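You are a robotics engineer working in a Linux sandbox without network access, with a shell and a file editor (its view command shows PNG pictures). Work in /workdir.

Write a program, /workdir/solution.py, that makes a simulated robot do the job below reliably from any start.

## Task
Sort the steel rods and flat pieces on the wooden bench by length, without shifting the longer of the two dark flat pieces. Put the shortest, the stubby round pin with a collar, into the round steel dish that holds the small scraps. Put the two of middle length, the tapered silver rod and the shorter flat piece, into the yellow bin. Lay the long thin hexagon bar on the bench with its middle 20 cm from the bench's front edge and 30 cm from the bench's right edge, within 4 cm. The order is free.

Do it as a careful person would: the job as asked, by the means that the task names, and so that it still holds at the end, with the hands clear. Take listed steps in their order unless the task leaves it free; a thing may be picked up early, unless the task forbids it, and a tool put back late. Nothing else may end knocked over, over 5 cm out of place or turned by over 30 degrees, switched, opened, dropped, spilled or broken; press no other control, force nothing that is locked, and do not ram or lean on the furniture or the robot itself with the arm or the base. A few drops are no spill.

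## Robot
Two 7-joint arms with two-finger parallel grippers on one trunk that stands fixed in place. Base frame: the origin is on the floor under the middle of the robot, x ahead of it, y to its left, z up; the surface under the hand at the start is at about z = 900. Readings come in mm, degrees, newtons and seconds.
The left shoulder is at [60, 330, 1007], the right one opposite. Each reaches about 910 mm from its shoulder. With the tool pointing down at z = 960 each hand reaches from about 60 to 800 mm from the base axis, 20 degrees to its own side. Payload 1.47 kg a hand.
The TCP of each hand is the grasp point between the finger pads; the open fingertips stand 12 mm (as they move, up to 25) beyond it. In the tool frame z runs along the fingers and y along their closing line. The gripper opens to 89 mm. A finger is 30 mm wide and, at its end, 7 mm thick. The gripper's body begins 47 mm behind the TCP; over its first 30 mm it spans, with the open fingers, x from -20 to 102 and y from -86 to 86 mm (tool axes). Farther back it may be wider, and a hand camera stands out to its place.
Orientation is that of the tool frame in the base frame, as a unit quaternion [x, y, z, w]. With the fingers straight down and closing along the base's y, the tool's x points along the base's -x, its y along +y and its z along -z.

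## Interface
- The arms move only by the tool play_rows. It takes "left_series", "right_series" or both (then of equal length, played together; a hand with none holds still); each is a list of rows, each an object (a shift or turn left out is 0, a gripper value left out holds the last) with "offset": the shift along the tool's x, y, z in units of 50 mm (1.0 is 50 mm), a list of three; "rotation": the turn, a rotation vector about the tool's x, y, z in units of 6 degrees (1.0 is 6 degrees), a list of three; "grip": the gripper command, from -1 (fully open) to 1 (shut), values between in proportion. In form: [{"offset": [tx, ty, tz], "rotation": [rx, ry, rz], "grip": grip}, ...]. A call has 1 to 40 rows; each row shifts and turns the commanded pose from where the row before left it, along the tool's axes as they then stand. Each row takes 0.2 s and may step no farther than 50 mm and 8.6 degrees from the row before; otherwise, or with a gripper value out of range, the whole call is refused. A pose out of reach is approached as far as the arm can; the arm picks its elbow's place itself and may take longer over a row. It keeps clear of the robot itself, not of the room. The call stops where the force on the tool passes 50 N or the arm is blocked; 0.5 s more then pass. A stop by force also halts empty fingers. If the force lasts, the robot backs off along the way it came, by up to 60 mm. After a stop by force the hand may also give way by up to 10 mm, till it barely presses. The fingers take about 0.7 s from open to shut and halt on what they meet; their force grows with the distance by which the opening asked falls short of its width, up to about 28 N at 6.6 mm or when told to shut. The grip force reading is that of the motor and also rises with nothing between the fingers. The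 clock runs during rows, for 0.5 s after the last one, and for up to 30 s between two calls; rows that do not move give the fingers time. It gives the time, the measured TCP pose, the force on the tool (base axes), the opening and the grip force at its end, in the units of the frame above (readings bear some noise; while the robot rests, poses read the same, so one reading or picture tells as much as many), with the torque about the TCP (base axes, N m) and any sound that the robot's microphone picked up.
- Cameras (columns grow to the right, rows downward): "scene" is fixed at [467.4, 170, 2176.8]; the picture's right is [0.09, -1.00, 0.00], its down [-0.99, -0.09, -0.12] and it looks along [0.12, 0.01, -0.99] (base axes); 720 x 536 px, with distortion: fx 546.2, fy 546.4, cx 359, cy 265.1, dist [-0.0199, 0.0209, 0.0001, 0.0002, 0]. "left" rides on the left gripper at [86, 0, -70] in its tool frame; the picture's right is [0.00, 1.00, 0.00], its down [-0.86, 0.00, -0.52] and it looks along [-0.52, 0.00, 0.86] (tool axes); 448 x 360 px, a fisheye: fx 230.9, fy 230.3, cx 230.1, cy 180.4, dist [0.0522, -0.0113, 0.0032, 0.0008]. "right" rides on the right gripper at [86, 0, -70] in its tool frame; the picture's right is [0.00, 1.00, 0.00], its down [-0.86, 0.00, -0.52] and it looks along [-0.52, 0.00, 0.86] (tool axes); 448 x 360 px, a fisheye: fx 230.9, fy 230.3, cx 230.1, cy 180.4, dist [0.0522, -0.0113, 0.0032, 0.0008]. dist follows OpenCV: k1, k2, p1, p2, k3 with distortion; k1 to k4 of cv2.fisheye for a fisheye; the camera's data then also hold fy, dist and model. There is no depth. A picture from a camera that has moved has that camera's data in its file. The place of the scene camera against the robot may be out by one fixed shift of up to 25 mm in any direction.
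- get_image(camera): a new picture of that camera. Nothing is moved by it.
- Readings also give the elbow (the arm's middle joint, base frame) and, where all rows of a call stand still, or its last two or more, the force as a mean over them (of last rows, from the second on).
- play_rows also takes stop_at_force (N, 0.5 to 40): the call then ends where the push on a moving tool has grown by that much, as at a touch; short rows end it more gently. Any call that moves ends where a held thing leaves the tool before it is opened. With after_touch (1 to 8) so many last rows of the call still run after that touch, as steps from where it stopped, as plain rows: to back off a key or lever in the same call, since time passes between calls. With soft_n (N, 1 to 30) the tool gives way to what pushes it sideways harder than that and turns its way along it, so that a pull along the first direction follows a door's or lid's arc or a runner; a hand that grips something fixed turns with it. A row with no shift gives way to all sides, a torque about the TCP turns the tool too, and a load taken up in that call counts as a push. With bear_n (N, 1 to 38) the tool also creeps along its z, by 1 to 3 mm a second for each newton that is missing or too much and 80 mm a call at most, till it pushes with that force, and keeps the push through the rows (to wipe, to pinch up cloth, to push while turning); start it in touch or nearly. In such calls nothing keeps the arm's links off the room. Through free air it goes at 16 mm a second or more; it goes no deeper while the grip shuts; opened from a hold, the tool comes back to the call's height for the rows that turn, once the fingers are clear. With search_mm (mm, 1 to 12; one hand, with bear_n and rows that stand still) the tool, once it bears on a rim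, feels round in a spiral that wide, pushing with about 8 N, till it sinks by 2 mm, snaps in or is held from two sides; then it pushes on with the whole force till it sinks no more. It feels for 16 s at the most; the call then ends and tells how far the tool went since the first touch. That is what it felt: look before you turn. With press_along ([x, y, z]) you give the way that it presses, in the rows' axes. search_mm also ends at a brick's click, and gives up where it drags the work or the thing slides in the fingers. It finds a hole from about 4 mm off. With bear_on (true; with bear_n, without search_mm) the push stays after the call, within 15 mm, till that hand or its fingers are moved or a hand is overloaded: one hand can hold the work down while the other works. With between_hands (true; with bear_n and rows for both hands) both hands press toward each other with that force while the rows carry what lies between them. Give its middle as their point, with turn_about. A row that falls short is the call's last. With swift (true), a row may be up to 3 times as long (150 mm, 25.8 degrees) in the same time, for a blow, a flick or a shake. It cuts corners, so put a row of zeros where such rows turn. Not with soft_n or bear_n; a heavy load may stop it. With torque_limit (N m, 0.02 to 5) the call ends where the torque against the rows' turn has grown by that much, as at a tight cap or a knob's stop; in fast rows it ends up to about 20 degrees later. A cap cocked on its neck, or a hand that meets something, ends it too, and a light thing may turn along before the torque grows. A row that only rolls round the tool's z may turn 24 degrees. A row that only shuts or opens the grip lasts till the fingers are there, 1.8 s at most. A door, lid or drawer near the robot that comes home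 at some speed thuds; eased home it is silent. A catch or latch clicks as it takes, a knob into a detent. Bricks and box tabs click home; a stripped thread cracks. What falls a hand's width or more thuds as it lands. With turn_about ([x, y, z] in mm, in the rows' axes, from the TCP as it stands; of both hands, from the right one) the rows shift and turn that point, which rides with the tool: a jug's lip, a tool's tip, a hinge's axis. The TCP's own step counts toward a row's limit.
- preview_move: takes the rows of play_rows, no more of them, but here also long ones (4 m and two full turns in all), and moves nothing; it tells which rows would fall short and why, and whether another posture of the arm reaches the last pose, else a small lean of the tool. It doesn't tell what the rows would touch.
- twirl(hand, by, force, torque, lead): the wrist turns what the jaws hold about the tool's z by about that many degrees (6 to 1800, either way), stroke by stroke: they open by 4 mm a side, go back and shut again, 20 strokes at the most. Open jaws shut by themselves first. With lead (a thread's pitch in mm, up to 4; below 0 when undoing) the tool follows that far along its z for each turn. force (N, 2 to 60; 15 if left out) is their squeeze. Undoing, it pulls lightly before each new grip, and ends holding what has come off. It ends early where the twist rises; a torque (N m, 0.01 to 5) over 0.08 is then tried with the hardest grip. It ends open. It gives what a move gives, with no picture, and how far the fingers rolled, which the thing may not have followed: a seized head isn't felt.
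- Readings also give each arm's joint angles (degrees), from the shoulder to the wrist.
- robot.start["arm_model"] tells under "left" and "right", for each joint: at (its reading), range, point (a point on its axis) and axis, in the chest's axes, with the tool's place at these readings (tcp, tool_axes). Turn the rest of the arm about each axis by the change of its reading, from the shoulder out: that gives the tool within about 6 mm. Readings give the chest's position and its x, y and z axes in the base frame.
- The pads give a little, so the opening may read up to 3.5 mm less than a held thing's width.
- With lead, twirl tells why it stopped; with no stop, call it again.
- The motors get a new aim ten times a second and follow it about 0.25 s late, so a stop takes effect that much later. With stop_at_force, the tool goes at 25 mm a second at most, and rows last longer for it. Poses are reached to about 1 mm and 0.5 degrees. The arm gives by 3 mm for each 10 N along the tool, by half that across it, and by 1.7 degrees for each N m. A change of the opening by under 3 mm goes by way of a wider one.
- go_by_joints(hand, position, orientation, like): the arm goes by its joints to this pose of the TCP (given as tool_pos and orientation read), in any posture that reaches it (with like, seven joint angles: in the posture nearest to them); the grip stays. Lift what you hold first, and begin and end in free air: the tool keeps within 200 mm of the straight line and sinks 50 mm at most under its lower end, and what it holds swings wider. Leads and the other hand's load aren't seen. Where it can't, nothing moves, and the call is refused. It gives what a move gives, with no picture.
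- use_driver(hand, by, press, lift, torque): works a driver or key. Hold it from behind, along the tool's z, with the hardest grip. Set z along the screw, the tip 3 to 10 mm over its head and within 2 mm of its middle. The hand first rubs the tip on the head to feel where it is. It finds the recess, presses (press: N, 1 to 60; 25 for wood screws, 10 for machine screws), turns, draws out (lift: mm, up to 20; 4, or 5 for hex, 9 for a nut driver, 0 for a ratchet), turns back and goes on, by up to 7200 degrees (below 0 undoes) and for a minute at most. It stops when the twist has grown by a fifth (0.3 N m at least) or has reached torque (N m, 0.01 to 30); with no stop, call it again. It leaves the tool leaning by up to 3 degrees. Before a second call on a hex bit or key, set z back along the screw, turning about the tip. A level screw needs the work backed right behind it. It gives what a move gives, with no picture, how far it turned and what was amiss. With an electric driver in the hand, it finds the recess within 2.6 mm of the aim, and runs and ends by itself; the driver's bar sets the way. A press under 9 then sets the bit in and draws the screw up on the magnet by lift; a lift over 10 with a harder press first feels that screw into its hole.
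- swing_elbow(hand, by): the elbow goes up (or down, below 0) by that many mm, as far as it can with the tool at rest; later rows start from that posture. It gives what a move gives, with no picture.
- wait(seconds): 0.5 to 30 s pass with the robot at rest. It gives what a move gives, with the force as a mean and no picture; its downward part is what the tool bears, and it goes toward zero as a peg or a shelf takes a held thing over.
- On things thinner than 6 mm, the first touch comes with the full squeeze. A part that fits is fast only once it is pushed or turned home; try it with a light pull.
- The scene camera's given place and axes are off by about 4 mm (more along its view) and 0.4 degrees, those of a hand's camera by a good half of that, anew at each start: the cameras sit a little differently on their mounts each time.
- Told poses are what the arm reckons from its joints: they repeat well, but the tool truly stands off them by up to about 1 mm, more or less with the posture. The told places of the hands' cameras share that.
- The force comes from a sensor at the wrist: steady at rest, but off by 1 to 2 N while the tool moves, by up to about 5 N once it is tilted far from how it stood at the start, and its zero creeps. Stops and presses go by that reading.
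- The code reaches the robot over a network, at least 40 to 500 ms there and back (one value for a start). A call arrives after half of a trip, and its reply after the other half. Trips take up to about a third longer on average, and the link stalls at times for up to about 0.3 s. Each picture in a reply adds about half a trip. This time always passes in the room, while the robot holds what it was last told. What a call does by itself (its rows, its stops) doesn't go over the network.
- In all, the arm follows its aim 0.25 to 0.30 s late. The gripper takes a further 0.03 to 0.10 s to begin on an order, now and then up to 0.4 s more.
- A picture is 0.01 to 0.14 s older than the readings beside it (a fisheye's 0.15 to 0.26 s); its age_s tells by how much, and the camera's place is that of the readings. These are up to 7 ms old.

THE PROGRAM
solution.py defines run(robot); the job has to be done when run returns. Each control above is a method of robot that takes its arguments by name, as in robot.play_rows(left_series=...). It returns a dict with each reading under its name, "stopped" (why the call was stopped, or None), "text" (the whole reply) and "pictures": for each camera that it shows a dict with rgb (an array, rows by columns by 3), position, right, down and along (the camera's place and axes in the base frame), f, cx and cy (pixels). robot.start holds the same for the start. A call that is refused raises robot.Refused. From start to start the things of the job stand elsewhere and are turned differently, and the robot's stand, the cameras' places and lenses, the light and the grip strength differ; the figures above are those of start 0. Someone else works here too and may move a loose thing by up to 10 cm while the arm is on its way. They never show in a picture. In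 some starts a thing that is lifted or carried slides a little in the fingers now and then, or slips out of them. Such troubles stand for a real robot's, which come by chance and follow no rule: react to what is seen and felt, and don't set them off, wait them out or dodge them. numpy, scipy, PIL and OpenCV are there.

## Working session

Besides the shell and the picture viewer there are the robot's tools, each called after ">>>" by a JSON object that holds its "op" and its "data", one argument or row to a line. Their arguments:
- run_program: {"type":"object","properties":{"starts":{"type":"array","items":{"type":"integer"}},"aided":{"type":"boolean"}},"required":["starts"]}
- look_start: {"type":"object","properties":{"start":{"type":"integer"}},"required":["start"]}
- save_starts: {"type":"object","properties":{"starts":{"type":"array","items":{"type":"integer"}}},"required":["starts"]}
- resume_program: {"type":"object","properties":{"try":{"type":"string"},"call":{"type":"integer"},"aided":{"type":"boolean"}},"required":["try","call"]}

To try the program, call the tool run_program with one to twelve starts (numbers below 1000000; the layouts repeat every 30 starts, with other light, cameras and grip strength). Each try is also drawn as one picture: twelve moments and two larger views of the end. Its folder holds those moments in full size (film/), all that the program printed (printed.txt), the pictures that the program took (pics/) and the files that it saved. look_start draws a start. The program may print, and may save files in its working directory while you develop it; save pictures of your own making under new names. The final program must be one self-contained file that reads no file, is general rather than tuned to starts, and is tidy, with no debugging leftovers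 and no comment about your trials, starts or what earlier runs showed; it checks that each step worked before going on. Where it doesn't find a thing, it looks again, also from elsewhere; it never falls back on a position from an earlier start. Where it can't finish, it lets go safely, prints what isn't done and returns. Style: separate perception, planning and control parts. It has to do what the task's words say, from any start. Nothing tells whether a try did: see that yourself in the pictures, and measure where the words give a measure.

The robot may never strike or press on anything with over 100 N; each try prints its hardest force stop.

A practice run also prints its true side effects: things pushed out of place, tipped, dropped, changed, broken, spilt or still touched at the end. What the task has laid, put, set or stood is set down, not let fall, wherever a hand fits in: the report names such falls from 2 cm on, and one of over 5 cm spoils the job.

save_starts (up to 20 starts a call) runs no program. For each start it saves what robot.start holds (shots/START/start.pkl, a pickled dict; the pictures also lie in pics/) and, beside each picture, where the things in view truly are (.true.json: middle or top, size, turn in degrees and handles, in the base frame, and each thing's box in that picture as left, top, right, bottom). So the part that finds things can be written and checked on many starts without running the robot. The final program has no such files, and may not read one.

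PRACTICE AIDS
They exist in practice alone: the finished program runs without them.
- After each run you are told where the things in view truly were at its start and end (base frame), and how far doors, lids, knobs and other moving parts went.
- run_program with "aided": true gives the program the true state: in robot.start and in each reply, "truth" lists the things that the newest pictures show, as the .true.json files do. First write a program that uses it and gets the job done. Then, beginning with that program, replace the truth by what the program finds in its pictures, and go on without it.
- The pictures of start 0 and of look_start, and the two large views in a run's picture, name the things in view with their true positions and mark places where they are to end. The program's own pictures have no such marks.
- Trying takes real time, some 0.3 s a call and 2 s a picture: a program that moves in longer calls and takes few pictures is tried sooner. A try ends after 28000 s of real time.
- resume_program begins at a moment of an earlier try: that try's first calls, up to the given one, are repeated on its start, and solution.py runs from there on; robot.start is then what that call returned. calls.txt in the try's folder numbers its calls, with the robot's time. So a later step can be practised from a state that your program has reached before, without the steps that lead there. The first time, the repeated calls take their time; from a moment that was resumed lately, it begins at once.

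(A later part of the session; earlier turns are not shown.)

```bash
cd /workdir; sed -n 900,1330p solution.py
```

```text
                                   columns @ error[..., None])[..., 0]
            step = np.degrees(step) / np.maximum(1, np.abs(step).max(axis=1, keepdims=True) / 0.4)
            joints[np.ix_(busy, free)] += step
            busy = busy[np.linalg.norm(error, axis=1) > 0.1]
            if not len(busy):
                break
        joints[:, 6] = wrapped(joints[:, 6])
        good = np.all((joints > [-130, -100, -1, 36, -85, -15, -160])
                      & (joints < [130, 95, 1, 165, 85, 165, 160]), axis=1)
        good[busy] = False
        return joints, good

    def links(self, joints):
        """Centres of the spheres that cover the arm from the shoulder to the wrist."""
        tools, points, _ = self.chain(joints)
        shoulder, upper, elbow, wrist = (points[:, i] for i in (1, 2, 3, 4))
        behind = tools[:, :3, 3] - 235 * tools[:, :3, 2]
        centres = [shoulder + share * (upper - shoulder) for share in (0.3, 0.6, 0.9)]
        centres += [elbow + share * (wrist - elbow) for share in (0, 0.2, 0.4, 0.6, 0.8, 1)]
        return np.stack(centres + [(wrist + behind) / 2], axis=1)


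class Planner:
    """Chooses grasps, placings and routes that keep the arms clear of the layout."""

    def __init__(self, arms, layout):
        self.arms, self.layout = arms, layout
        self.failed = []        # tool poses of grasps that did not work

    # ---- clearance -------------------------------------------------------------------

    def room(self, side, tools, joints, opening, load=None, without=(), touching=False):
        """Clearance of each group of spheres at each pose; touching frees fingers and load
        from the bench top."""
        spheres = hand_spheres(opening)
        if load is not None:
            skin = carry(load.hold, SHAPES[load.name].skin())
            spheres = np.vstack([spheres, np.c_[skin, np.zeros(len(skin)), np.full(len(skin), LOAD)]])
            without = (load.name, *without)
        arm = self.arms[side]
        centres = np.hstack([carry(tools, spheres[:, :3]), arm.links(joints)])
        radii = np.r_[spheres[:, 3], arm.LINK_RADII]
        groups = np.r_[spheres[:, 4], np.full(len(arm.LINK_RADII), LINKS)]
        height = centres[..., 2] - BENCH_Z
        if touching:
            height[:, (groups == FINGERS) | (groups == LOAD)] = np.inf
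        gaps = np.minimum(self.layout.distance(centres, without, horizon=100.0), height) - radii
        return np.stack([gaps[:, groups == group].min(axis=1, initial=99.0) for group in range(5)], axis=1)

    def rate(self, side, paths, opening, load=None, without=()):
        """Cost of each of several equally long tool paths; infinite if it cannot be done."""
        paths = np.asarray(paths)
        count, length = paths.shape[:2]
        joints, good = self.arms[side].solve(paths.reshape(-1, 4, 4))
        joints = joints.reshape(count, length, 7)
        good = good.reshape(count, length).all(axis=1) & (np.ptp(joints[..., 6], axis=1) < 90)
        costs = np.full(count, np.inf)
        if good.any():
            joints = joints[good]
            room = self.room(side, paths[good].reshape(-1, 4, 4), joints.reshape(-1, 7),
                             opening, load, without, touching=True)
            room = room.reshape(-1, length, 5).min(axis=1)
            strain = np.stack([(55 - joints[..., 3]) / 19, (np.abs(joints[..., 4]) - 25) / 40,
                               (18 - joints[..., 5]) / 18, (np.abs(joints[..., 6]) - 135) / 25],
                              axis=-1).max(axis=1)
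            cost = 4 * (np.clip(1 - room / WANTED_ROOM, 0, None) ** 2).sum(axis=1)
            cost += (np.clip(strain, 0, None) ** 2).sum(axis=1)
            costs[good] = np.where(room.min(axis=1) > 0, cost, np.inf)
        return costs

    # ---- viewpoints ------------------------------------------------------------------

    def close_views(self, place):
        """Up to three clear tool poses, well apart, from which a camera sees a place closely."""
        options = []
        for side, arm in self.arms.items():
            outward = bearing(place - arm.shoulder)
            tools = [shift((*place[:2], BENCH_Z + height)) @ turn(Z, outward + swing) @ shift(-back * X)
                     @ tool_pose((0, 0, 0), 0, 23 + np.degrees(np.arctan2(back, height))) @ shift(-CAMERA_MOUNT)
                     for swing, back, height in product((0, -30, 30), (0, 80, 160, 240), (270, 330))]
            for tool, cost in zip(tools, self.rate(side, [[tool] for tool in tools], FULL_OPENING)):
                eye = carry(tool, CAMERA_MOUNT[None])[0]
                options.append((cost + np.linalg.norm(eye - place) / 200, side, tool, eye))
        chosen = []
        for cost, side, tool, eye in sorted(options, key=lambda option: option[0]):
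            if cost < 3 and all(np.linalg.norm((eye - other)[:2]) > 70 for _, _, other in chosen):
                chosen.append((side, tool, eye))
        return [(side, tool) for side, tool, _ in chosen[:3]]

    # ---- grasps ----------------------------------------------------------------------

    def standing_pin_grasps(self, side):
        """Round the shaft, under the head, or by the head itself, from any side."""
        foot = self.layout.poses[PIN][:3, 3]
        outward = bearing(foot - self.arms[side].shoulder)
        styles = [(tilt, (tilt - 65) / 2, height, 25.0, 0.0)
                  for tilt, height in product((40, 45, 50, 55, 60, 65), (43, 55))]
        styles += [(tilt, -5 * np.sin(np.radians(tilt)), 95 + 5 * np.cos(np.radians(tilt)), 36.0, 1.0)
                   for tilt in (0, 20, 35, 45, 55, 62)]
        for tilt, ahead, height, width, cost in styles:
            relative = tool_pose((ahead, 0, height), 0, tilt)
            for swing in (0, -12, 12, -25, 25, -40, 40, -55, 55) + (-90, 90) * (tilt == 0):
                tool = shift(foot) @ turn(Z, outward + swing) @ relative
                for hover in (tool @ shift(-80 * Z), shift(75 * Z) @ tool @ shift(-25 * Z)):
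                    yield Grasp(hover, tool, 58.0, Load(PIN, inverse(relative), width),
                                cost + (swing / 60) ** 2)

    def styles(self, name):
        """Ways to take a lying piece: which way the camera faces, the tool's lean along the piece
        and across it, the offset from the centre of mass, and the cost."""
        if name == PIN:
            leans = [(1, tilt, 0) for tilt in (-30, -38, -45)] + list(product((1, -1), (0, 38, 45, 52), (0,)))
            leans += product((1, -1), (-30, -15, 0, 15, 30, 45), (-24, -12, 12, 24))
            return [(flip, tilt, roll, flip * tilt / 6 - 1, 0.5 * (tilt != 0) + abs(roll) / 8)
                    for flip, tilt, roll in leans]
        styles = []
        offsets = {SHORT_FLAT: (13, -13), ROD: (0, -8), HEX_BAR: (0,)}[name]
        for flip, tilt, offset in product((1, -1), (0, 7, -7, 14, -14, 22, -22), offsets):
            out_of_view = name == SHORT_FLAT and flip * offset < 0      # the end under the camera
            awkward = 0.3 * (flip < 0) + 0.2 * (offset != 0) if name == ROD else 0.0
            styles.append((flip, tilt, 0, offset, (tilt / 22) ** 2 + 1.5 * out_of_view + awkward))
        return styles

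    def lying_grasps(self, name):
        """From above and across the piece, with the fingers as deep round it as the ground allows."""
        pose = self.layout.poses[name]
        piece = EDGEWAYS if name == SHORT_FLAT and abs(pose[2, 1]) > 0.7 else PIECES[name]
        axis, centre = long_axis(name, pose), centre_of(name, pose)
        for (flip, tilt, roll, offset, cost), (gap, shallow) in product(self.styles(name), ((13, 0), (7, 0), (7, 5))):
            if roll and (gap, shallow) != (7, 0):
                continue
            point = centre + offset * axis
            plumb = tool_pose(point, bearing(flip * axis)) @ turn(X, roll)
            tool = plumb @ turn(Y, tilt)
            tips = slab((-15, 15), np.multiply((-1, 1), piece.width / 2 + gap + 7), [fingertip(piece.width)])
            lowest = max(point[2] - piece.depth - abs(roll) / 8, self.layout.ground(centre) + 1.5) + shallow
            tool = tool @ shift((lowest - carry(tool, tips)[:, 2].min()) / tool[2, 2] * Z)
            yield Grasp(shift(-65 * plumb[:3, 2]) @ tool, tool, piece.width + 2 * gap,
                        Load(name, inverse(tool) @ pose, piece.width), cost + shallow / 2)

    def grasps(self, side, name, near=None):
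        """The possible grasps of a piece where it lies, the best first; those that start near
        a given pose are favoured."""
        standing = name == PIN and upright(self.layout.poses[PIN])
        options = list(self.standing_pin_grasps(side) if standing else self.lying_grasps(name))
        rated = []
        for opening in {grasp.opening for grasp in options}:
            batch = [grasp for grasp in options if grasp.opening == opening]
            paths = [[*line(grasp.hover, grasp.tool, 4), shift(LIFT * Z) @ grasp.tool] for grasp in batch]
            for grasp, cost in zip(batch, self.rate(side, paths, opening)):
                if np.isfinite(cost):
                    cost += detour(grasp.hover, near) + 1.5 * sum(close(grasp.tool, tool) for tool in self.failed)
                    rated.append(grasp._replace(cost=grasp.cost + cost))
        return sorted(rated, key=lambda grasp: grasp.cost)

    # ---- placings --------------------------------------------------------------------

    def bin_paths(self, load):
        """Poses of a piece on its way into the bin. The flat piece is nearly as long as the
        bin, so it goes in one end first and is levelled inside."""
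        frame = self.layout.poses[BIN]
        other = ROD if load.name == SHORT_FLAT else SHORT_FLAT
        floor = BIN_FLOOR + self.layout.inside(other, BIN) * 2 * SHAPES[other].high[2]
        end, half = SHAPES[load.name].high[[0, 2]]
        for facing in (0, 180):
            if load.name == ROD:
                for along in (0, -8, 8):
                    heights = np.r_[np.linspace(BIN_RIM + 22, floor + 22, 4), floor] + half
                    yield [frame @ shift((along, 0, z)) @ turn(Z, facing) for z in heights], abs(along) / 40
                continue
            for sense, slope in product((-1, 1), (20, 14)):
                foot = shift((-sense * end, 0, half)) @ turn(Z, facing)
                stages = [(BIN_RIM + 20, 15, slope), (BIN_RIM - 25, 14, slope), (floor + 55, 6, slope),
                          (floor + 16, 1.5, slope), (floor + 12, 1.5, slope / 2), (floor + 12, 2, 0), (floor, 2, 0)]
                path = []
                for z, gap, angle in stages:
                    gap += 2 * half * np.sin(np.radians(angle))
                    corner = shift((sense * (BIN_INNER_END - gap), 0, z)) @ turn(Y, sense * angle)
                    path.append(frame @ corner @ foot)
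                yield path, 0.4 * (sense > 0) + 0.5 * (slope < 20)

    def standing_at(self, side, load, place, swing):
        """Pose of the held pin standing at a place, with the tool pointing outward."""
        fingers = load.hold[2, :3] + 0.01 * load.hold[0, :3]
        return shift(place) @ turn(Z, bearing(place - self.arms[side].shoulder) + swing - bearing(fingers))

    def lying_at(self, load, place, yaw):
        """Pose of the held piece lying at a place, with the tool over it. The flat piece, if it
        is held edgeways, is leaned over."""
        if edgeways(load):
            return shift(place) @ turn(Z, yaw) @ FLAT_LEANING
        if load.name != PIN:
            return shift(place + SHAPES[load.name].high[2] * Z) @ turn(Z, yaw)
        return shift(place) @ turn(Z, yaw) @ PIN_LYING @ turn(Z, -bearing(load.hold[2, :3]))

    def dish_paths(self, side, load):
        """Poses of the pin, standing or lying, on its way into the dish: in low from the front,
        because of the shelf. Where the middle is hard to reach, the pin leans back on the edge
        of its collar, or even stands short of the middle. Lying, it gets room to sag."""
        floor = self.layout.poses[DISH][:3, 3] + DISH_FLOOR * Z
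        over = DISH_RIM - DISH_FLOOR + 10
        for swing in (0, -8, 8, -16, 16, -25, 25):
            outward = bearing(floor - self.arms[side].shoulder) + swing
            inward = -turn(Z, outward)[:3, 0]
            edge = shift(floor + COLLAR * inward)
            standing = inverse(edge) @ self.standing_at(side, load, floor, swing)
            ways = [(edge @ turn(np.cross(Z, inward), lean) @ standing, over,
                     [(max(15, short), 21), (short, 18), (short, 0)], 0.3 * lean + 0.6 * short)
                    for lean, short in ((0, 0), (5, 0), (10, 0), (10, 12), (10, 24))]
            lying = self.lying_at(load, floor, outward + 180 * (load.hold[2, 2] < 0))
            ways += [(lying, over + spare, [(0, over + spare), (0, 24), (0, 0)], (16 - spare) / 8) for spare in (16, 0)]
            for rest, height, inside, cost in ways:
                stages = [(115, height + 5), (75, height), (34, height), *inside]
                yield [shift(back * inward + up * Z) @ rest for back, up in stages], cost + (swing / 25) ** 2

    def nudges(self, side, load, resting):
        """Tool poses and strokes, as far as they can be done: the pin, leaning a little, goes out
        from the middle of the dish and pushes scraps aside with the low edge of its collar."""
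        foot = (resting @ load.hold)[:3, 3]
        lean_of_tool = np.hypot(resting[0, 2], resting[1, 2])
        nudges = []
        for ahead, aside in np.array([(1, 1), (-1, -1), (1, -1), (-1, 1)]) * NUDGE_LEAN / np.sqrt(2):
            tool = resting @ turn(Y, -ahead) @ turn(Z, aside / max(lean_of_tool, 0.4))
            pin = tool @ load.hold
            way = unit(pin[:3, 2] * (1, 1, 0))
            start = shift(foot - pin[:3, 3] - NUDGE_BACK * way + 3 * Z) @ tool
            nudges.append((start, (NUDGE_BACK + NUDGE_OUT) * way))
        paths = [[shift(16 * Z) @ start, shift(stroke) @ start] for start, stroke in nudges]
        costs = self.rate(side, paths, load.width, load)
        return [nudge for nudge, cost in zip(nudges, costs) if np.isfinite(cost)]

    def bench_paths(self, side, load, spots, near):
        """Poses of a piece that is set down on the bench top at one of the spots."""
        present = load.hold if near is None else near @ load.hold
        yaws = bearing(long_axis(load.name, present)) + np.arange(0, 360, 15 if len(spots) == 1 else 45)
        for spot, cost in spots:
            rests = [self.lying_at(load, spot, yaw) for yaw in yaws]
            rests += [self.standing_at(side, load, spot, swing) for swing in (0, -25, 25) if load.name == PIN]
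            for rest in rests:
                x, y, _ = (carry(rest, SHAPES[load.name].skin()) - self.layout.corner).T
                if x.min() > 10 and y.min() > 10:
                    yield [shift(z * Z) @ rest for z in (45, 12, 0)], cost + 0.3 * (x.min() < 40)

    def free_spots(self, load, near):
        """Open places of the bench top: right under the load, and where both arms reach."""
        grid = np.array([(x, y, BENCH_Z) for x in np.arange(self.layout.corner[0] + EDGE_ROOM, 720, 40)
                         for y in np.arange(-280, 330, 40)])
        room = self.layout.distance(grid + 10 * Z, without=(load.name,), horizon=150.0)
        reach = np.max([np.linalg.norm((grid - arm.shoulder)[:, :2], axis=1) for arm in self.arms.values()], axis=0)
        costs = (1 - room / 150) * 3 + np.clip(reach - 650, 0, None) / 60
        spots = []
        if near is not None:
            below = np.array([*middle_of(load.name, near @ load.hold)[:2], BENCH_Z])
            costs += np.linalg.norm(grid - below, axis=1) / 200
            spots.append((below, 0.0))
        return spots + [(grid[i], costs[i]) for i in np.argsort(costs)[:24]]

    def ranked(self, side, load, options, near, without=()):
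        """The tool paths that can carry a load along the given paths, with costs, the best first."""
        options = [(np.array(path) @ inverse(load.hold), cost) for path, cost in options]
        costs = self.rate(side, [path for path, _ in options], load.width, load, without) if options else []
        options = [(path, cost + more + detour(path[0], near))
                   for (path, cost), more in zip(options, costs) if np.isfinite(more)]
        return sorted(options, key=lambda option: option[1])

    def in_the_open(self, load, path, cost):
        """A placing with room round it: the fingers open wide and leave the way they fit."""
        if load.name == PIN or edgeways(load):
            opening, way = (58.0, 80) if upright(path[-1] @ load.hold) else (load.width + 14, 60)
            return Placing(path, opening, [path[-1] @ shift(-way * Z)], cost)
        return Placing(path, load.width + 20, [shift(65 * Z) @ path[-1]], cost)

    def placing(self, side, load, near=None):
        """The best way to put a held piece at its goal."""
        if load.name == HEX_BAR:
            options = self.bench_paths(side, load, [(self.layout.bar_place(), 0.0)], near)
        else:
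            options = self.dish_paths(side, load) if load.name == PIN else self.bin_paths(load)
        without = [name for name in PIECES if self.layout.inside(name, BIN)]
        for path, cost in self.ranked(side, load, options, near, without):
            if GOALS[load.name] == BIN:
                return Placing(path, load.width + 8, [shift((path[0, 2, 3] - path[-1, 2, 3]) * Z) @ path[-1]], cost)
            if load.name == PIN and upright(path[-1] @ load.hold):
                return Placing(path, 58.0, path[::-1], cost + 0.4 * (4 - len(self.nudges(side, load, path[-1]))))
            return self.in_the_open(load, path, cost)
        return None

    def stopover(self, side, load, near):
        """The best way to set a held piece down at a free spot, counting what it will cost to
        take it from there to its goal."""
        name, tried = load.name, []
        options = self.bench_paths(side, load, self.free_spots(load, near), near)
        for path, cost in self.ranked(side, load, options, near):
            pose = settled(name, path[-1] @ load.hold)
            if any(alike(name, pose, other) for _, other, _ in tried):
                continue
            self.layout.poses[name] = pose
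            onward = self.direct_plan(name, self.all_grasps(name, SIDES))
            del self.layout.poses[name]
            tried.append((cost + (50 if onward is None else onward.cost), pose, self.in_the_open(load, path, cost)))
            if len(tried) == 10 or onward is not None and onward.cost < 8:
                break
        return min(tried, key=lambda entry: entry[0])[2] if tried else None

    # ---- plans -----------------------------------------------------------------------

    def all_grasps(self, name, sides, near=None):
        return {side: self.grasps(side, name, near) for side in sides}

    def direct_plan(self, name, grasps):
        """The best hand and grasp to take a piece to its goal."""
        best = None
        for side in grasps if GOALS[name] in (None, *self.layout.poses) else ():
            placings = {}
            for grasp in grasps[side]:
                if best is not None and grasp.cost >= best.cost:
                    break
                key = grasp.load.hold.round(2).tobytes()
                if key not in placings:
                    placings[key] = self.placing(side, grasp.load)
                if placings[key] and (best is None or grasp.cost + placings[key].cost < best.cost):
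                    best = Plan(side, grasp, True, grasp.cost + placings[key].cost)
        return best

    def plan(self, name, sides=tuple(SIDES), near=None):
        """The best hand and grasp to take a piece to its goal, or else to a stopover."""
        grasps = self.all_grasps(name, sides, near)
        firsts = [Plan(side, found[0], False, found[0].cost) for side, found in grasps.items() if found]
        return self.direct_plan(name, grasps) or min(firsts, key=lambda plan: plan.cost, default=None)

    # ---- routes ----------------------------------------------------------------------

    def off_the_edge(self, side, tool, load):
        """The way of a load from near the front edge to farther over the bench, as far as it is clear."""
        wanted = self.layout.corner[0] + EDGE_ROOM - (tool @ load.hold)[0, 3]
        for step in np.arange(wanted, 10, -15):
            path = line(tool, shift(step * X) @ tool, 5)
            if self.rate(side, [path], load.width, load)[0] < 0.5:
                return path[-1:]
        return []

    def exits(self, side, tool, opening, load):
        """Short straight ways up and inward from a pose: (cost, room, poses, last joints). An empty
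        hand rises to the cruising height if it can."""
        arm = self.arms[side]
        inward = unit((arm.shoulder - tool[:3, 3]) * (1, 1, 0))
        found = []
        for up, back in product((0, 35, 70, 120, 180), (0, 50, 130)):
            poses = line(tool, shift(up * Z + back * inward) @ tool, 6)
            if back and load is not None and poses[-1, 0, 3] < self.layout.corner[0] + 40:
                continue        # a load stays over the bench
            joints, good = arm.solve(poses)
            if good[1:].all() or up + back == 0:
                room = self.room(side, poses, joints, opening, load).min(axis=1)
                low = load is None and poses[-1, 2, 3] < CRUISE_Z
                found.append((np.hypot(up, back) + 500 * low, room, poses, joints[-1]))
        return found

    def route(self, side, start, wrist, goal, opening, load=None):
        """A clear route between two tool poses. The wrist angle tells which way round the hand
        may turn."""
        arm = self.arms[side]
        if not arm.solve(goal[None])[1][0]:
            return None
        outs, ins = (self.exits(side, end, opening, load) for end in (start, goal))
        wanted = min(TRAVEL_ROOM, outs[0][1][0] - 2, ins[0][1][0] - 2)
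        best, best_room = None, min(wanted, 4.0)
        for out, into in sorted(product(outs, ins), key=lambda pair: pair[0][0] + pair[1][0]):
            room = min(out[1].min(), into[1].min())
            if room <= best_room and room < wanted:
                continue
            first = out[3].copy()
            first[6] = wrist + wrapped(first[6] - wrist)
            count = int(np.abs(into[3] - first).max() / 3) + 4
            joints = np.linspace(first, into[3], count)
            poses = arm.chain(joints)[0]
            poses[0], poses[-1] = out[2][-1], into[2][-1]
            across = self.room(side, poses, joints, opening, load).min(axis=1)
            away = np.minimum(*(np.linalg.norm(poses[:, :3, 3] - end[:3, 3], axis=1) for end in (start, goal)))
            shortfall = np.minimum(wanted + away / 5, TRAVEL_ROOM) - across
            room = min(room, wanted - shortfall.max())
            route = Route(out[2], poses, joints, into[2][::-1])
            if room >= wanted:
                return route
            if room > best_room:
                best, best_room = route, room
        return best


# ======================================================================================
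# Control
# ======================================================================================

ROW_MM, ROW_DEGREES, ROWS_PER_CALL = 50.0, 6.0, 40
GRIP_TOLERANCE = 5.5
TOUCH, BUMP, BLOCKED = 2.5, 4.0, 7.0    # newtons: setting a piece down, meeting something near by or on a route


class Setback(Exception):
    """A step did not work out; the job has to look again and try anew."""


class Hand:
    """One arm with its gripper and camera."""

    def __init__(self, robot, side):
        self.robot, self.side = robot, side
        self.opening, self.load = FULL_OPENING, None
        self.read(robot.start)
        self.aim = self.pose
        self.tare()

    def read(self, reply):
        self.pose = shift(reply[f"{self.side}_tool_pos"])
        self.pose[:3, :3] = Rotation.from_quat(reply[f"{self.side}_orientation"]).as_matrix()
        self.joints = np.array(reply[f"{self.side}_joint angles"], float)
        self.width = reply[f"{self.side}_width"]
        self.wrench = np.r_[reply[f"{self.side}_ft_force"], reply[f"{self.side}_torque"]]

    def tare(self):
        self.zero = self.wrench

    def weight(self):
        return self.zero[2] - self.wrench[2]

    def lever(self):
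        """Where the felt weight acts, as a level offset from the TCP."""
        torque = self.wrench[3:] - self.zero[3:]
        return 1000 * np.array([torque[1], -torque[0]]) / max(self.weight(), 1.0)

    def arrived(self, reply, aim):
```

```bash
cd /workdir; sed -n 1330,1739p solution.py
```

```text
    def arrived(self, reply, aim):
        """Take in the reply to a move and tell whether the hand is where it was sent."""
        self.read(reply)
        distance, angle = apart(self.pose, aim)
        there = reply["stopped"] is None and distance < 6 and angle < 3
        self.aim = aim if there else self.pose
        if self.load is not None and (not there or self.weight() < PIECES[self.load.name].weight / 2):
            self.read(self.robot.wait(seconds=0.5))
        if self.load is not None and not self.holds():
            raise Setback(f"the {self.load.name} has slipped from the fingers")
        return there

    def holds(self):
        return self.load is not None and abs(self.width - self.load.width) < GRIP_TOLERANCE

    def picture(self):
        return self.robot.get_image(camera=self.side)["pictures"][self.side]

    def grip(self, opening):
        if opening != self.opening:
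            self.opening = opening
            command = float(np.clip(1 - 2 * opening / FULL_OPENING, -1, 1))
            self.read(self.robot.play_rows(**{f"{self.side}_series": [{"grip": command}]}))

    def waypoints(self, poses, pace, spin):
        """Evenly spaced poses along a path, at most pace mm and spin degrees apart."""
        path = [self.aim, *poses]
        lengths = [max(np.divide(apart(a, b), (pace, spin))) + 1e-6 for a, b in zip(path, path[1:])]
        marks = np.cumsum([0.0] + lengths)
        if marks[-1] < 0.01:
            return []
        places = np.interp(np.linspace(0, marks[-1], int(np.ceil(marks[-1])) + 1)[1:], marks, range(len(path)))
        starts = np.minimum(places.astype(int), len(path) - 2)
        return [between(path[i], path[i + 1], place - i) for i, place in zip(starts, places)]

    def play(self, waypoints, **options):
        """Go through the waypoints in one call; False if it was stopped on the way."""
        rows = []
        for before, after in zip([self.aim, *waypoints], waypoints):
            step = inverse(before) @ after
            twist = Rotation.from_matrix(step[:3, :3]).as_rotvec(degrees=True)
            rows.append({"offset": (step[:3, 3] / ROW_MM).tolist(), "rotation": (twist / ROW_DEGREES).tolist()})
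        return self.arrived(self.robot.play_rows(**{f"{self.side}_series": rows}, **options), waypoints[-1])

    def move(self, poses, pace=20.0, spin=4.0):
        """Follow a path that is known to be free."""
        waypoints = self.waypoints(poses, pace, spin)
        for first in range(0, len(waypoints), ROWS_PER_CALL):
            if not self.play(waypoints[first:first + ROWS_PER_CALL]):
                raise Setback(f"the {self.side} arm was stopped on its way")

    def feel(self, poses, force, pace=5.0, spin=2.0):
        """Follow a path slowly; True if it ended early at a touch."""
        waypoints = self.waypoints(poses, pace, spin)
        return not all(self.play(waypoints[first:first + ROWS_PER_CALL], stop_at_force=force)
                       for first in range(0, len(waypoints), ROWS_PER_CALL))

    def swing(self, pose, joints):
        """Go by the joints to a pose in open air, into the given posture."""
        orientation = Rotation.from_matrix(pose[:3, :3]).as_quat().tolist()
        try:
            reply = self.robot.go_by_joints(hand=self.side, position=pose[:3, 3].tolist(),
                                            orientation=orientation, like=joints.tolist())
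        except self.robot.Refused:
            return self.move([pose], pace=30.0, spin=6.0)
        if not self.arrived(reply, pose):
            raise Setback(f"the {self.side} arm was stopped on its way")

    def follow(self, route):
        """Travel along a route in short stretches, each ending with the elbow up. A load is
        carried by rows, which are gentler and stop at once if it slips. The way down at the end
        is felt, for something may have been moved into it."""
        pace = 40.0 if self.load is None else 20.0
        self.move(route.out, pace)
        for part in np.array_split(range(len(route.joints)), len(route.joints) // 16 + 1):
            pose, joints = route.across[part[-1]], route.joints[part[-1]]
            if self.load is not None or close(pose, self.aim):
                self.move(route.across[part], pace)
            if not close(pose, self.aim) or abs(self.joints[2]) > 12:
                self.swing(pose, joints)
        if self.feel(route.into, BLOCKED):
            self.move(route.into[:1])
            raise Setback(f"something is in the way of the {self.side} hand")


# ======================================================================================
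# The job
# ======================================================================================

MOST_ROUNDS, MOST_TRIES, MOST_REGRASPS = 60, 12, 2


class Job:
    """Looks the bench over, then moves piece after piece and checks each step."""

    def __init__(self, robot):
        self.robot = robot
        self.layout = Layout()
        self.sight = Sight(self.layout)
        self.planner = Planner({side: Arm(robot.start, side) for side in SIDES}, self.layout)
        self.hands = {side: Hand(robot, side) for side in SIDES}
        self.places = {}        # where each piece was last seen or held
        self.doubted = {}       # where a close view failed to show a thing
        self.fallen = set()     # pieces that slipped and have not been set down since
        self.tries, self.regrasps = Counter(), Counter()

    # ---- getting about and looking ---------------------------------------------------

    def route(self, hand, goal):
        return self.planner.route(hand.side, hand.aim, hand.joints[6], goal, hand.width, hand.load)

    def travel(self, hand, goal):
        route = self.route(hand, goal)
        if route is None:
            raise Setback(f"the {hand.side} hand has no clear way")
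        hand.follow(route)

    def park(self, hand):
        if not close(hand.aim, rest_pose(hand.side)):
            self.travel(hand, rest_pose(hand.side))

    def get_clear(self, hand):
        """Where an empty hand is hemmed in, draw it gently back the way its fingers point."""
        for _ in range(3):
            if close(hand.aim, rest_pose(hand.side)) or self.route(hand, rest_pose(hand.side)) is not None:
                return
            hand.feel([hand.aim @ shift(-40 * Z)], BUMP)

    def take_turn(self, side):
        """Clear the way for one hand."""
        for hand in self.hands.values():
            if hand.side != side:
                self.park(hand)
        return self.hands[side]

    def unfold(self):
        for side in sorted(SIDES, key=lambda side: -SIDES[side] * self.hands[side].pose[1, 3]):
            pose = rest_pose(side)
            self.hands[side].swing(pose, self.planner.arms[side].solve(pose[None])[0][0])

    def view(self, hand):
        return self.sight.view(hand.picture(), hand.side, hand.pose, hand.width)

    def views(self, viewpoints):
        """Pictures from those viewpoints that can be reached; the hand that is out goes first."""
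        parked = {side: close(hand.aim, rest_pose(side)) for side, hand in self.hands.items()}
        views = []
        for side, pose in sorted(viewpoints, key=lambda viewpoint: (parked[viewpoint[0]], viewpoint[0])):
            hand = self.take_turn(side)
            route = self.route(hand, pose)
            if route is not None:
                hand.follow(route)
                hand.grip(FULL_OPENING)
                views.append(self.view(hand))
        return views

    def survey(self, variant, focus):
        """Look over the whole bench, each variant from other places, and closely where the piece
        in focus and any missing ones last were."""
        views, viewpoints = [], []
        if self.layout.corner is None:
            views = self.views(survey_row(400, 400, 25, variant))
            if not self.sight.find_bench(views):
                raise Setback("the edges of the bench were not seen")
        front = self.layout.corner[0]
        if not views or front > 270:
            viewpoints += survey_row(front + 200, 380, 25, variant)
        viewpoints += survey_row(front + 395, 320, 40, variant)
        for name, place in self.places.items():
            if name == focus or name not in self.layout.poses:
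                viewpoints += self.planner.close_views(place)
        self.sight.survey(views + self.views(viewpoints))
        self.places.update({name: middle_of(name, pose) for name, pose in self.layout.poses.items()})

    def overruled(self, name):
        """Whether a close view that fails to show a thing may be passed over: one has failed
        before, and a survey has found the thing unmoved since."""
        earlier, self.doubted[name] = self.doubted.get(name), middle_of(name, self.layout.poses[name])
        return earlier is not None and np.linalg.norm(earlier - self.doubted[name]) < 9

    def still_there(self, hand, name):
        return self.sight.confirm(self.view(hand), name) or self.overruled(name)

    # ---- picking up ------------------------------------------------------------------

    def hover(self, hand, plan):
        """Hover over a piece until a fresh look agrees with the plan."""
        name = plan.grasp.load.name
        for _ in range(4):
            self.travel(hand, plan.grasp.hover)
            hand.grip(plan.grasp.opening)
            if not self.still_there(hand, name):
                raise Setback(f"the {name} is not where it was")
            plan = self.planner.plan(name, [hand.side], near=hand.aim)
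            if plan is None:
                break
            if close(plan.grasp.hover, hand.aim):
                return plan
        raise Setback(f"no grasp of the {name} was found")

    def grasp(self, hand, grasp):
        """Reach round a piece and shut the fingers on it."""
        name = grasp.load.name
        hand.grip(grasp.opening)
        hand.tare()
        if not hand.feel([grasp.hover, grasp.tool], BUMP) and self.still_there(hand, name):
            hand.grip(0.0)
            if abs(hand.width - grasp.load.width) < GRIP_TOLERANCE:
                hand.load = grasp.load
                del self.layout.poses[name]
                return
            hand.grip(grasp.opening)
        self.planner.failed.append(grasp.tool)
        hand.move([grasp.hover], pace=12.0)
        raise Setback(f"the {name} was not met as planned")

    def lift(self, hand):
        """Raise the load a little and make sure that it hangs freely, balanced and deep enough."""
        planned, gripped = hand.load, hand.width
        name, piece = planned.name, PIECES[planned.name]
        hand.move([shift(LIFT * Z) @ hand.aim], pace=8.0)
        hand.load = self.sight.in_hand(self.view(hand), planned)
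        centre = centre_of(name, hand.pose @ hand.load.hold) - hand.pose[:3, 3]
        torque = piece.weight * np.linalg.norm(hand.lever() - centre[:2]) / 1000
        balanced = 0.65 < hand.weight() / piece.weight < 1.5 and torque < 0.2
        slide, swing = apart(hand.load.hold, planned.hold)
        firm = gripped - hand.width < 1.5 and (swing < 6 if name == PIN else slide < 8)
        if not (balanced and firm) and self.regrasps[name] < MOST_REGRASPS:
            self.regrasps[name] += 1
            raise Setback(f"the {name} does not sit well in the fingers")
        hand.move(self.planner.off_the_edge(hand.side, hand.aim, hand.load))

    # ---- setting down ----------------------------------------------------------------

    def bring(self, hand, final):
        """Carry the load until a fresh look agrees with the placing that was planned."""
        name, choose = hand.load.name, self.planner.placing if final else self.planner.stopover
        container = GOALS[name] if final else None
        placing = choose(hand.side, hand.load, hand.aim)
        for _ in range(4):
            if placing is None:
                break
            self.travel(hand, placing.path[0])
            view = self.view(hand)
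            hand.load = self.sight.in_hand(view, hand.load)
            if container and not (self.sight.in_place(view, container, hand.load) or self.overruled(container)):
                raise Setback(f"the {container} is not where it was")
            placing = choose(hand.side, hand.load, hand.aim)
            if placing is not None and close(placing.path[0], hand.aim):
                return placing
        raise Setback(f"there is no way to set the {name} down as planned")

    def touch_down(self, hand, rest):
        """Lower the load until it touches; how far above its planned rest that happened."""
        if not hand.feel([shift(-22 * Z) @ rest], TOUCH, pace=1.5):
            raise Setback(f"the {hand.load.name} found nothing to rest on")
        return hand.pose[2, 3] - rest[2, 3]

    def unload(self, hand):
        """Go on down from a touch until all the weight is borne. If one end of the load has
        touched first, it levels itself between the pads."""
        for _ in range(8):
            if hand.weight() < 1.0:
                break
            hand.move([shift(-1.5 * Z) @ hand.aim])

    def seat_pin(self, hand, rest):
        """Stand the pin on the floor of the dish. While it meets scraps instead, which it might
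        topple from, ease them aside."""
        above = shift(16 * Z)
        for _ in range(2):
            if self.touch_down(hand, rest) < 4:
                return
            for start, stroke in self.planner.nudges(hand.side, hand.load, rest):
                hand.move([above @ rest, above @ start], pace=8.0, spin=3.0)
                self.touch_down(hand, start)
                raised = shift(1.0 * Z) @ hand.aim
                hand.move([raised], pace=2.0)
                hand.feel([shift(stroke) @ raised], BUMP, pace=2.0)
                hand.move([above @ raised], pace=8.0)
            hand.move([above @ rest], pace=8.0, spin=3.0)
        self.touch_down(hand, rest)

    def release(self, hand, opening):
        """Open the fingers, at first only a little, and note where the piece is left."""
        (name, hold, _), hand.load = hand.load, None
        self.sight.note(name, settled(name, hand.pose @ hold))
        self.places[name] = middle_of(name, self.layout.poses[name])
        self.fallen.discard(name)
        hand.grip(hand.width + 4)
        hand.grip(opening)

    def set_down(self, hand, placing, final, last_try=False):
        """Lower the load along a placing and let go; False, drawn back, if something is in its way.
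        Low in the bin, it may come to rest on what lies there."""
        name, (*way_in, rest) = hand.load.name, placing.path
        hand.move(way_in[:1])
        if hand.feel(way_in[1:], BUMP):
            height, planned = ((tool @ hand.load.hold)[2, 3] for tool in (hand.pose, rest))
            low_enough = BENCH_Z + 55 if name == ROD or last_try else planned + 18
            if not (final and GOALS[name] == BIN and height < low_enough):
                nearest = int(np.argmin([apart(pose, hand.pose)[0] for pose in way_in]))
                hand.move([shift(8 * Z) @ hand.aim, *way_in[:max(nearest, 1)][::-1]], pace=10.0)
                return False
        elif final and name == PIN and upright(rest @ hand.load.hold):
            self.seat_pin(hand, rest)
        else:
            self.touch_down(hand, rest)
            self.unload(hand)
        self.release(hand, placing.opening)
        hand.move(placing.way_out, pace=12.0)
        if not self.still_there(hand, name):
            raise Setback(f"the {name} is not seen as it was set down")
        return True

    def move_piece(self, plan):
        hand = self.take_turn(plan.side)
        plan = self.hover(hand, plan)
        self.grasp(hand, plan.grasp)
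        self.lift(hand)
        for last_try in (False, False, True):
            if self.set_down(hand, self.bring(hand, plan.final), plan.final, last_try):
                return
        raise Setback(f"something is in the way of the {hand.load.name}")

    def let_go(self, hand):
        """Free a hand: set its load down at a free spot, or else right where it is."""
        if hand.holds():
            try:
                self.set_down(hand, self.bring(hand, False), False)
            except Setback as setback:
                print(f"Note: {setback}.")
        if hand.holds():
            hand.feel([shift((BENCH_Z - hand.pose[2, 3]) * Z) @ hand.aim], TOUCH, pace=3.0)
            self.unload(hand)
            self.release(hand, hand.width + 14)
        if hand.load is not None:
            (name, hold, width), hand.load = hand.load, None
            self.places[name] = middle_of(name, hand.pose @ hold)
            self.fallen.add(name)
            hand.grip(width)
        self.get_clear(hand)

    # ---- the whole -------------------------------------------------------------------

    def left_to_do(self):
        return [name for name in GOALS if not self.layout.sorted(name)]

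    def next_plan(self):
        """The first piece that is easily taken to its goal, or else the least awkward move. The
        flat piece goes into the bin before the rod if it can. What fell is set down anew."""
        plans = []
        for name in GOALS:
            wanted = name in self.fallen or not self.layout.sorted(name)
            known = name in self.layout.poses and GOALS[name] in (None, *self.layout.poses)
            plan = self.planner.plan(name) if wanted and known and self.tries[name] < MOST_TRIES else None
            if plan is not None:
                early = name == ROD and not self.layout.sorted(SHORT_FLAT)
                plans.append((plan.cost + 20 * early + 40 * (not plan.final), plan))
                if plans[-1][0] < 6:
                    break
        return min(plans, key=lambda entry: entry[0])[1] if plans else None

    def work(self):
        """Move pieces while the layout is known; survey at first, after a setback and at the end."""
        informed, focus, surveys = False, None, 0
        for variant in range(MOST_ROUNDS):
            try:
                plan = self.next_plan() if informed else None
                if plan is not None:
                    focus, surveys = plan.grasp.load.name, 0
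                    self.tries[focus] += 1
                    self.move_piece(plan)
                    focus = None
                elif surveys < (4 if self.left_to_do() or not informed else 1):
                    surveys += 1
                    for hand in self.hands.values():
                        self.let_go(hand)
                    self.survey(variant, focus)
                    informed = True
                else:
                    return
            except Setback as setback:
                print(f"Looking again: {setback}.")
                informed = False

    def finish(self):
        for hand in self.hands.values():
            try:
                self.let_go(hand)
                self.park(hand)
            except (Setback, self.robot.Refused) as trouble:
                print(f"The {hand.side} hand stays where it is: {trouble}.")
        for name in GOALS:
            if not self.layout.sorted(name):
                print(f"Not done: the {name} was not seen at its goal.")
            elif name in self.fallen:
                print(f"Not done properly: the {name} fell to its goal and could not be taken up again.")
            else:
                print(f"Done: the {name} is at its goal.")


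def run(robot):
    job = Job(robot)
    try:
        job.unfold()
        job.work()
    except (Setback, robot.Refused) as trouble:
        print(f"Giving up: {trouble}.")
    job.finish()
```

```bash
cd /workdir; cmp solution.py /tmp/solution_v5.py && echo "same as tested"; grep -nE "open\(|pickle|truth|imwrite|imread|np\.(save|load)|sleep|TODO|debug" solution.py; awk 'length>120' solution.py | wc -l; grep -h "slipped" runs/040_start*/printed.txt | sort | uniq -c; grep -l slipped runs/040_start*/printed.txt; ls runs | tail -40
```

```text
same as tested
1165:    def in_the_open(self, load, path, cost):
1184:            return self.in_the_open(load, path, cost)
1199:            tried.append((cost + (50 if onward is None else onward.cost), pose, self.in_the_open(load, path, cost)))
0
      1 Looking again: the collared pin has slipped from the fingers.
      1 Looking again: the hexagon bar has slipped from the fingers.
      1 Looking again: the shorter flat piece has slipped from the fingers.
      3 Looking again: the tapered rod has slipped from the fingers.
runs/040_start202/printed.txt
runs/040_start203/printed.txt
runs/040_start204/printed.txt
runs/040_start233/printed.txt
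032_start79
032_start80
032_start81
032_start82
032_start84
033_start81
034_start81
035_start85
035_start86
035_start88
035_start89
035_start90
035_start91
035_start92
035_start93
035_start94
035_start95
035_start96
035_start97
036_start88
037_start88
038_start88
039_start2
039_start3
039_start4
039_start5
039_start7
039_start8
040_start200
040_start201
040_start202
040_start203
040_start204
040_start205
040_start206
040_start207
040_start226
040_start233
040_start98
040_start99
```

```bash
cd /workdir; for s in 40 57 71; do for d in runs/*_start$s; do echo "== $d"; tail -n 12 $d/printed.txt | cut -c1-200; done; done 2>/dev/null | head -120; echo; grep -l slipped runs/035_start*/printed.txt runs/040_start*/printed.txt
```

```text
== runs/016_start40
Looking again: the shorter flat piece has slipped from the fingers.
Looking again: the hexagon bar has slipped from the fingers.
Done: the collared pin is at its goal.
Not done: the shorter flat piece was not seen at its goal.
Done: the tapered rod is at its goal.
Done: the hexagon bar is at its goal.
== runs/017_start40
PLAN hexagon bar right final 0.0 tilt 0
Looking again: the hexagon bar has slipped from the fingers.
PLAN hexagon bar right final 0.0 tilt 0
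PLAN tapered rod left final 2.22 tilt 7
PLAN shorter flat piece left RELAY 0.0 tilt 0
PLAN shorter flat piece left final 4.13 tilt 7
Looking again: the shorter flat piece has slipped from the fingers.
Done: the collared pin is at its goal.
Not done properly: the shorter flat piece fell to its goal and could not be taken up again.
Done: the tapered rod is at its goal.
Done: the hexagon bar is at its goal.
== runs/022_start57
Looking again: the collared pin does not sit well in the fingers.
Not done: the collared pin was not seen at its goal.
Done: the shorter flat piece is at its goal.
Done: the tapered rod is at its goal.
Done: the hexagon bar is at its goal.
== runs/023_start57
PLAN shorter flat piece left final 4.87 tilt 14
PLAN tapered rod left final 4.47 tilt 7
Looking again: the tapered rod was not met as planned.
Not done: the collared pin was not seen at its goal.
Done: the shorter flat piece is at its goal.
Not done: the tapered rod was not seen at its goal.
Not done: the hexagon bar was not seen at its goal.
== runs/024_start57
PLAN shorter flat piece left final 4.87 tilt 14
PLAN tapered rod left final 4.82 tilt 7
PLAN hexagon bar right final 0.0 tilt 0
PLAN collared pin left final 10.81 tilt 50
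Looking again: the collared pin is not seen as it was set down.
Not done: the collared pin was not seen at its goal.
Done: the shorter flat piece is at its goal.
Done: the tapered rod is at its goal.
Done: the hexagon bar is at its goal.
== runs/025_start57
PLAN shorter flat piece left final 4.84 tilt 14
PLAN tapered rod left final 4.4 tilt 7
PLAN hexagon bar right final 0.0 tilt 0
PLAN collared pin left final 8.82 tilt 40
Done: the collared pin is at its goal.
Done: the shorter flat piece is at its goal.
Done: the tapered rod is at its goal.
Done: the hexagon bar is at its goal.
== runs/026_start71
Looking again: the collared pin has slipped from the fingers.
Looking again: the hexagon bar has slipped from the fingers.
Looking again: the collared pin has slipped from the fingers.
Not done: the collared pin was not seen at its goal.
Done: the shorter flat piece is at its goal.
Done: the tapered rod is at its goal.
Done: the hexagon bar is at its goal.
== runs/027_start71
PLAN collared pin left final 2.77 tilt 40
PLAN shorter flat piece left final 4.28 tilt 0
PLAN tapered rod left final 1.65 tilt 0
PLAN hexagon bar right final 0.0 tilt 0
Looking again: the hexagon bar has slipped from the fingers.
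PLAN hexagon bar right final 0.0 tilt 0
Done: the collared pin is at its goal.
Done: the shorter flat piece is at its goal.
Done: the tapered rod is at its goal.
Done: the hexagon bar is at its goal.
== runs/028_start71
PLAN collared pin left final 5.08 tilt 38
Looking again: the collared pin is not where it was.
PLAN collared pin left final 3.9 tilt 38
Done: the collared pin is at its goal.
Done: the shorter flat piece is at its goal.
Done: the tapered rod is at its goal.
Done: the hexagon bar is at its goal.
== runs/029_start71
PLAN collared pin left final 7.11 tilt 52
Looking again: the scrap dish is not where it was.
PLAN collared pin left final 3.02 tilt 46
Looking again: the scrap dish is not where it was.
PLAN collared pin left final 1.88 tilt 45
Done: the collared pin is at its goal.
Done: the shorter flat piece is at its goal.
Done: the tapered rod is at its goal.
Done: the hexagon bar is at its goal.

runs/035_start86/printed.txt
runs/035_start92/printed.txt
runs/035_start97/printed.txt
runs/040_start202/printed.txt
runs/040_start203/printed.txt
runs/040_start204/printed.txt
runs/040_start233/printed.txt
```

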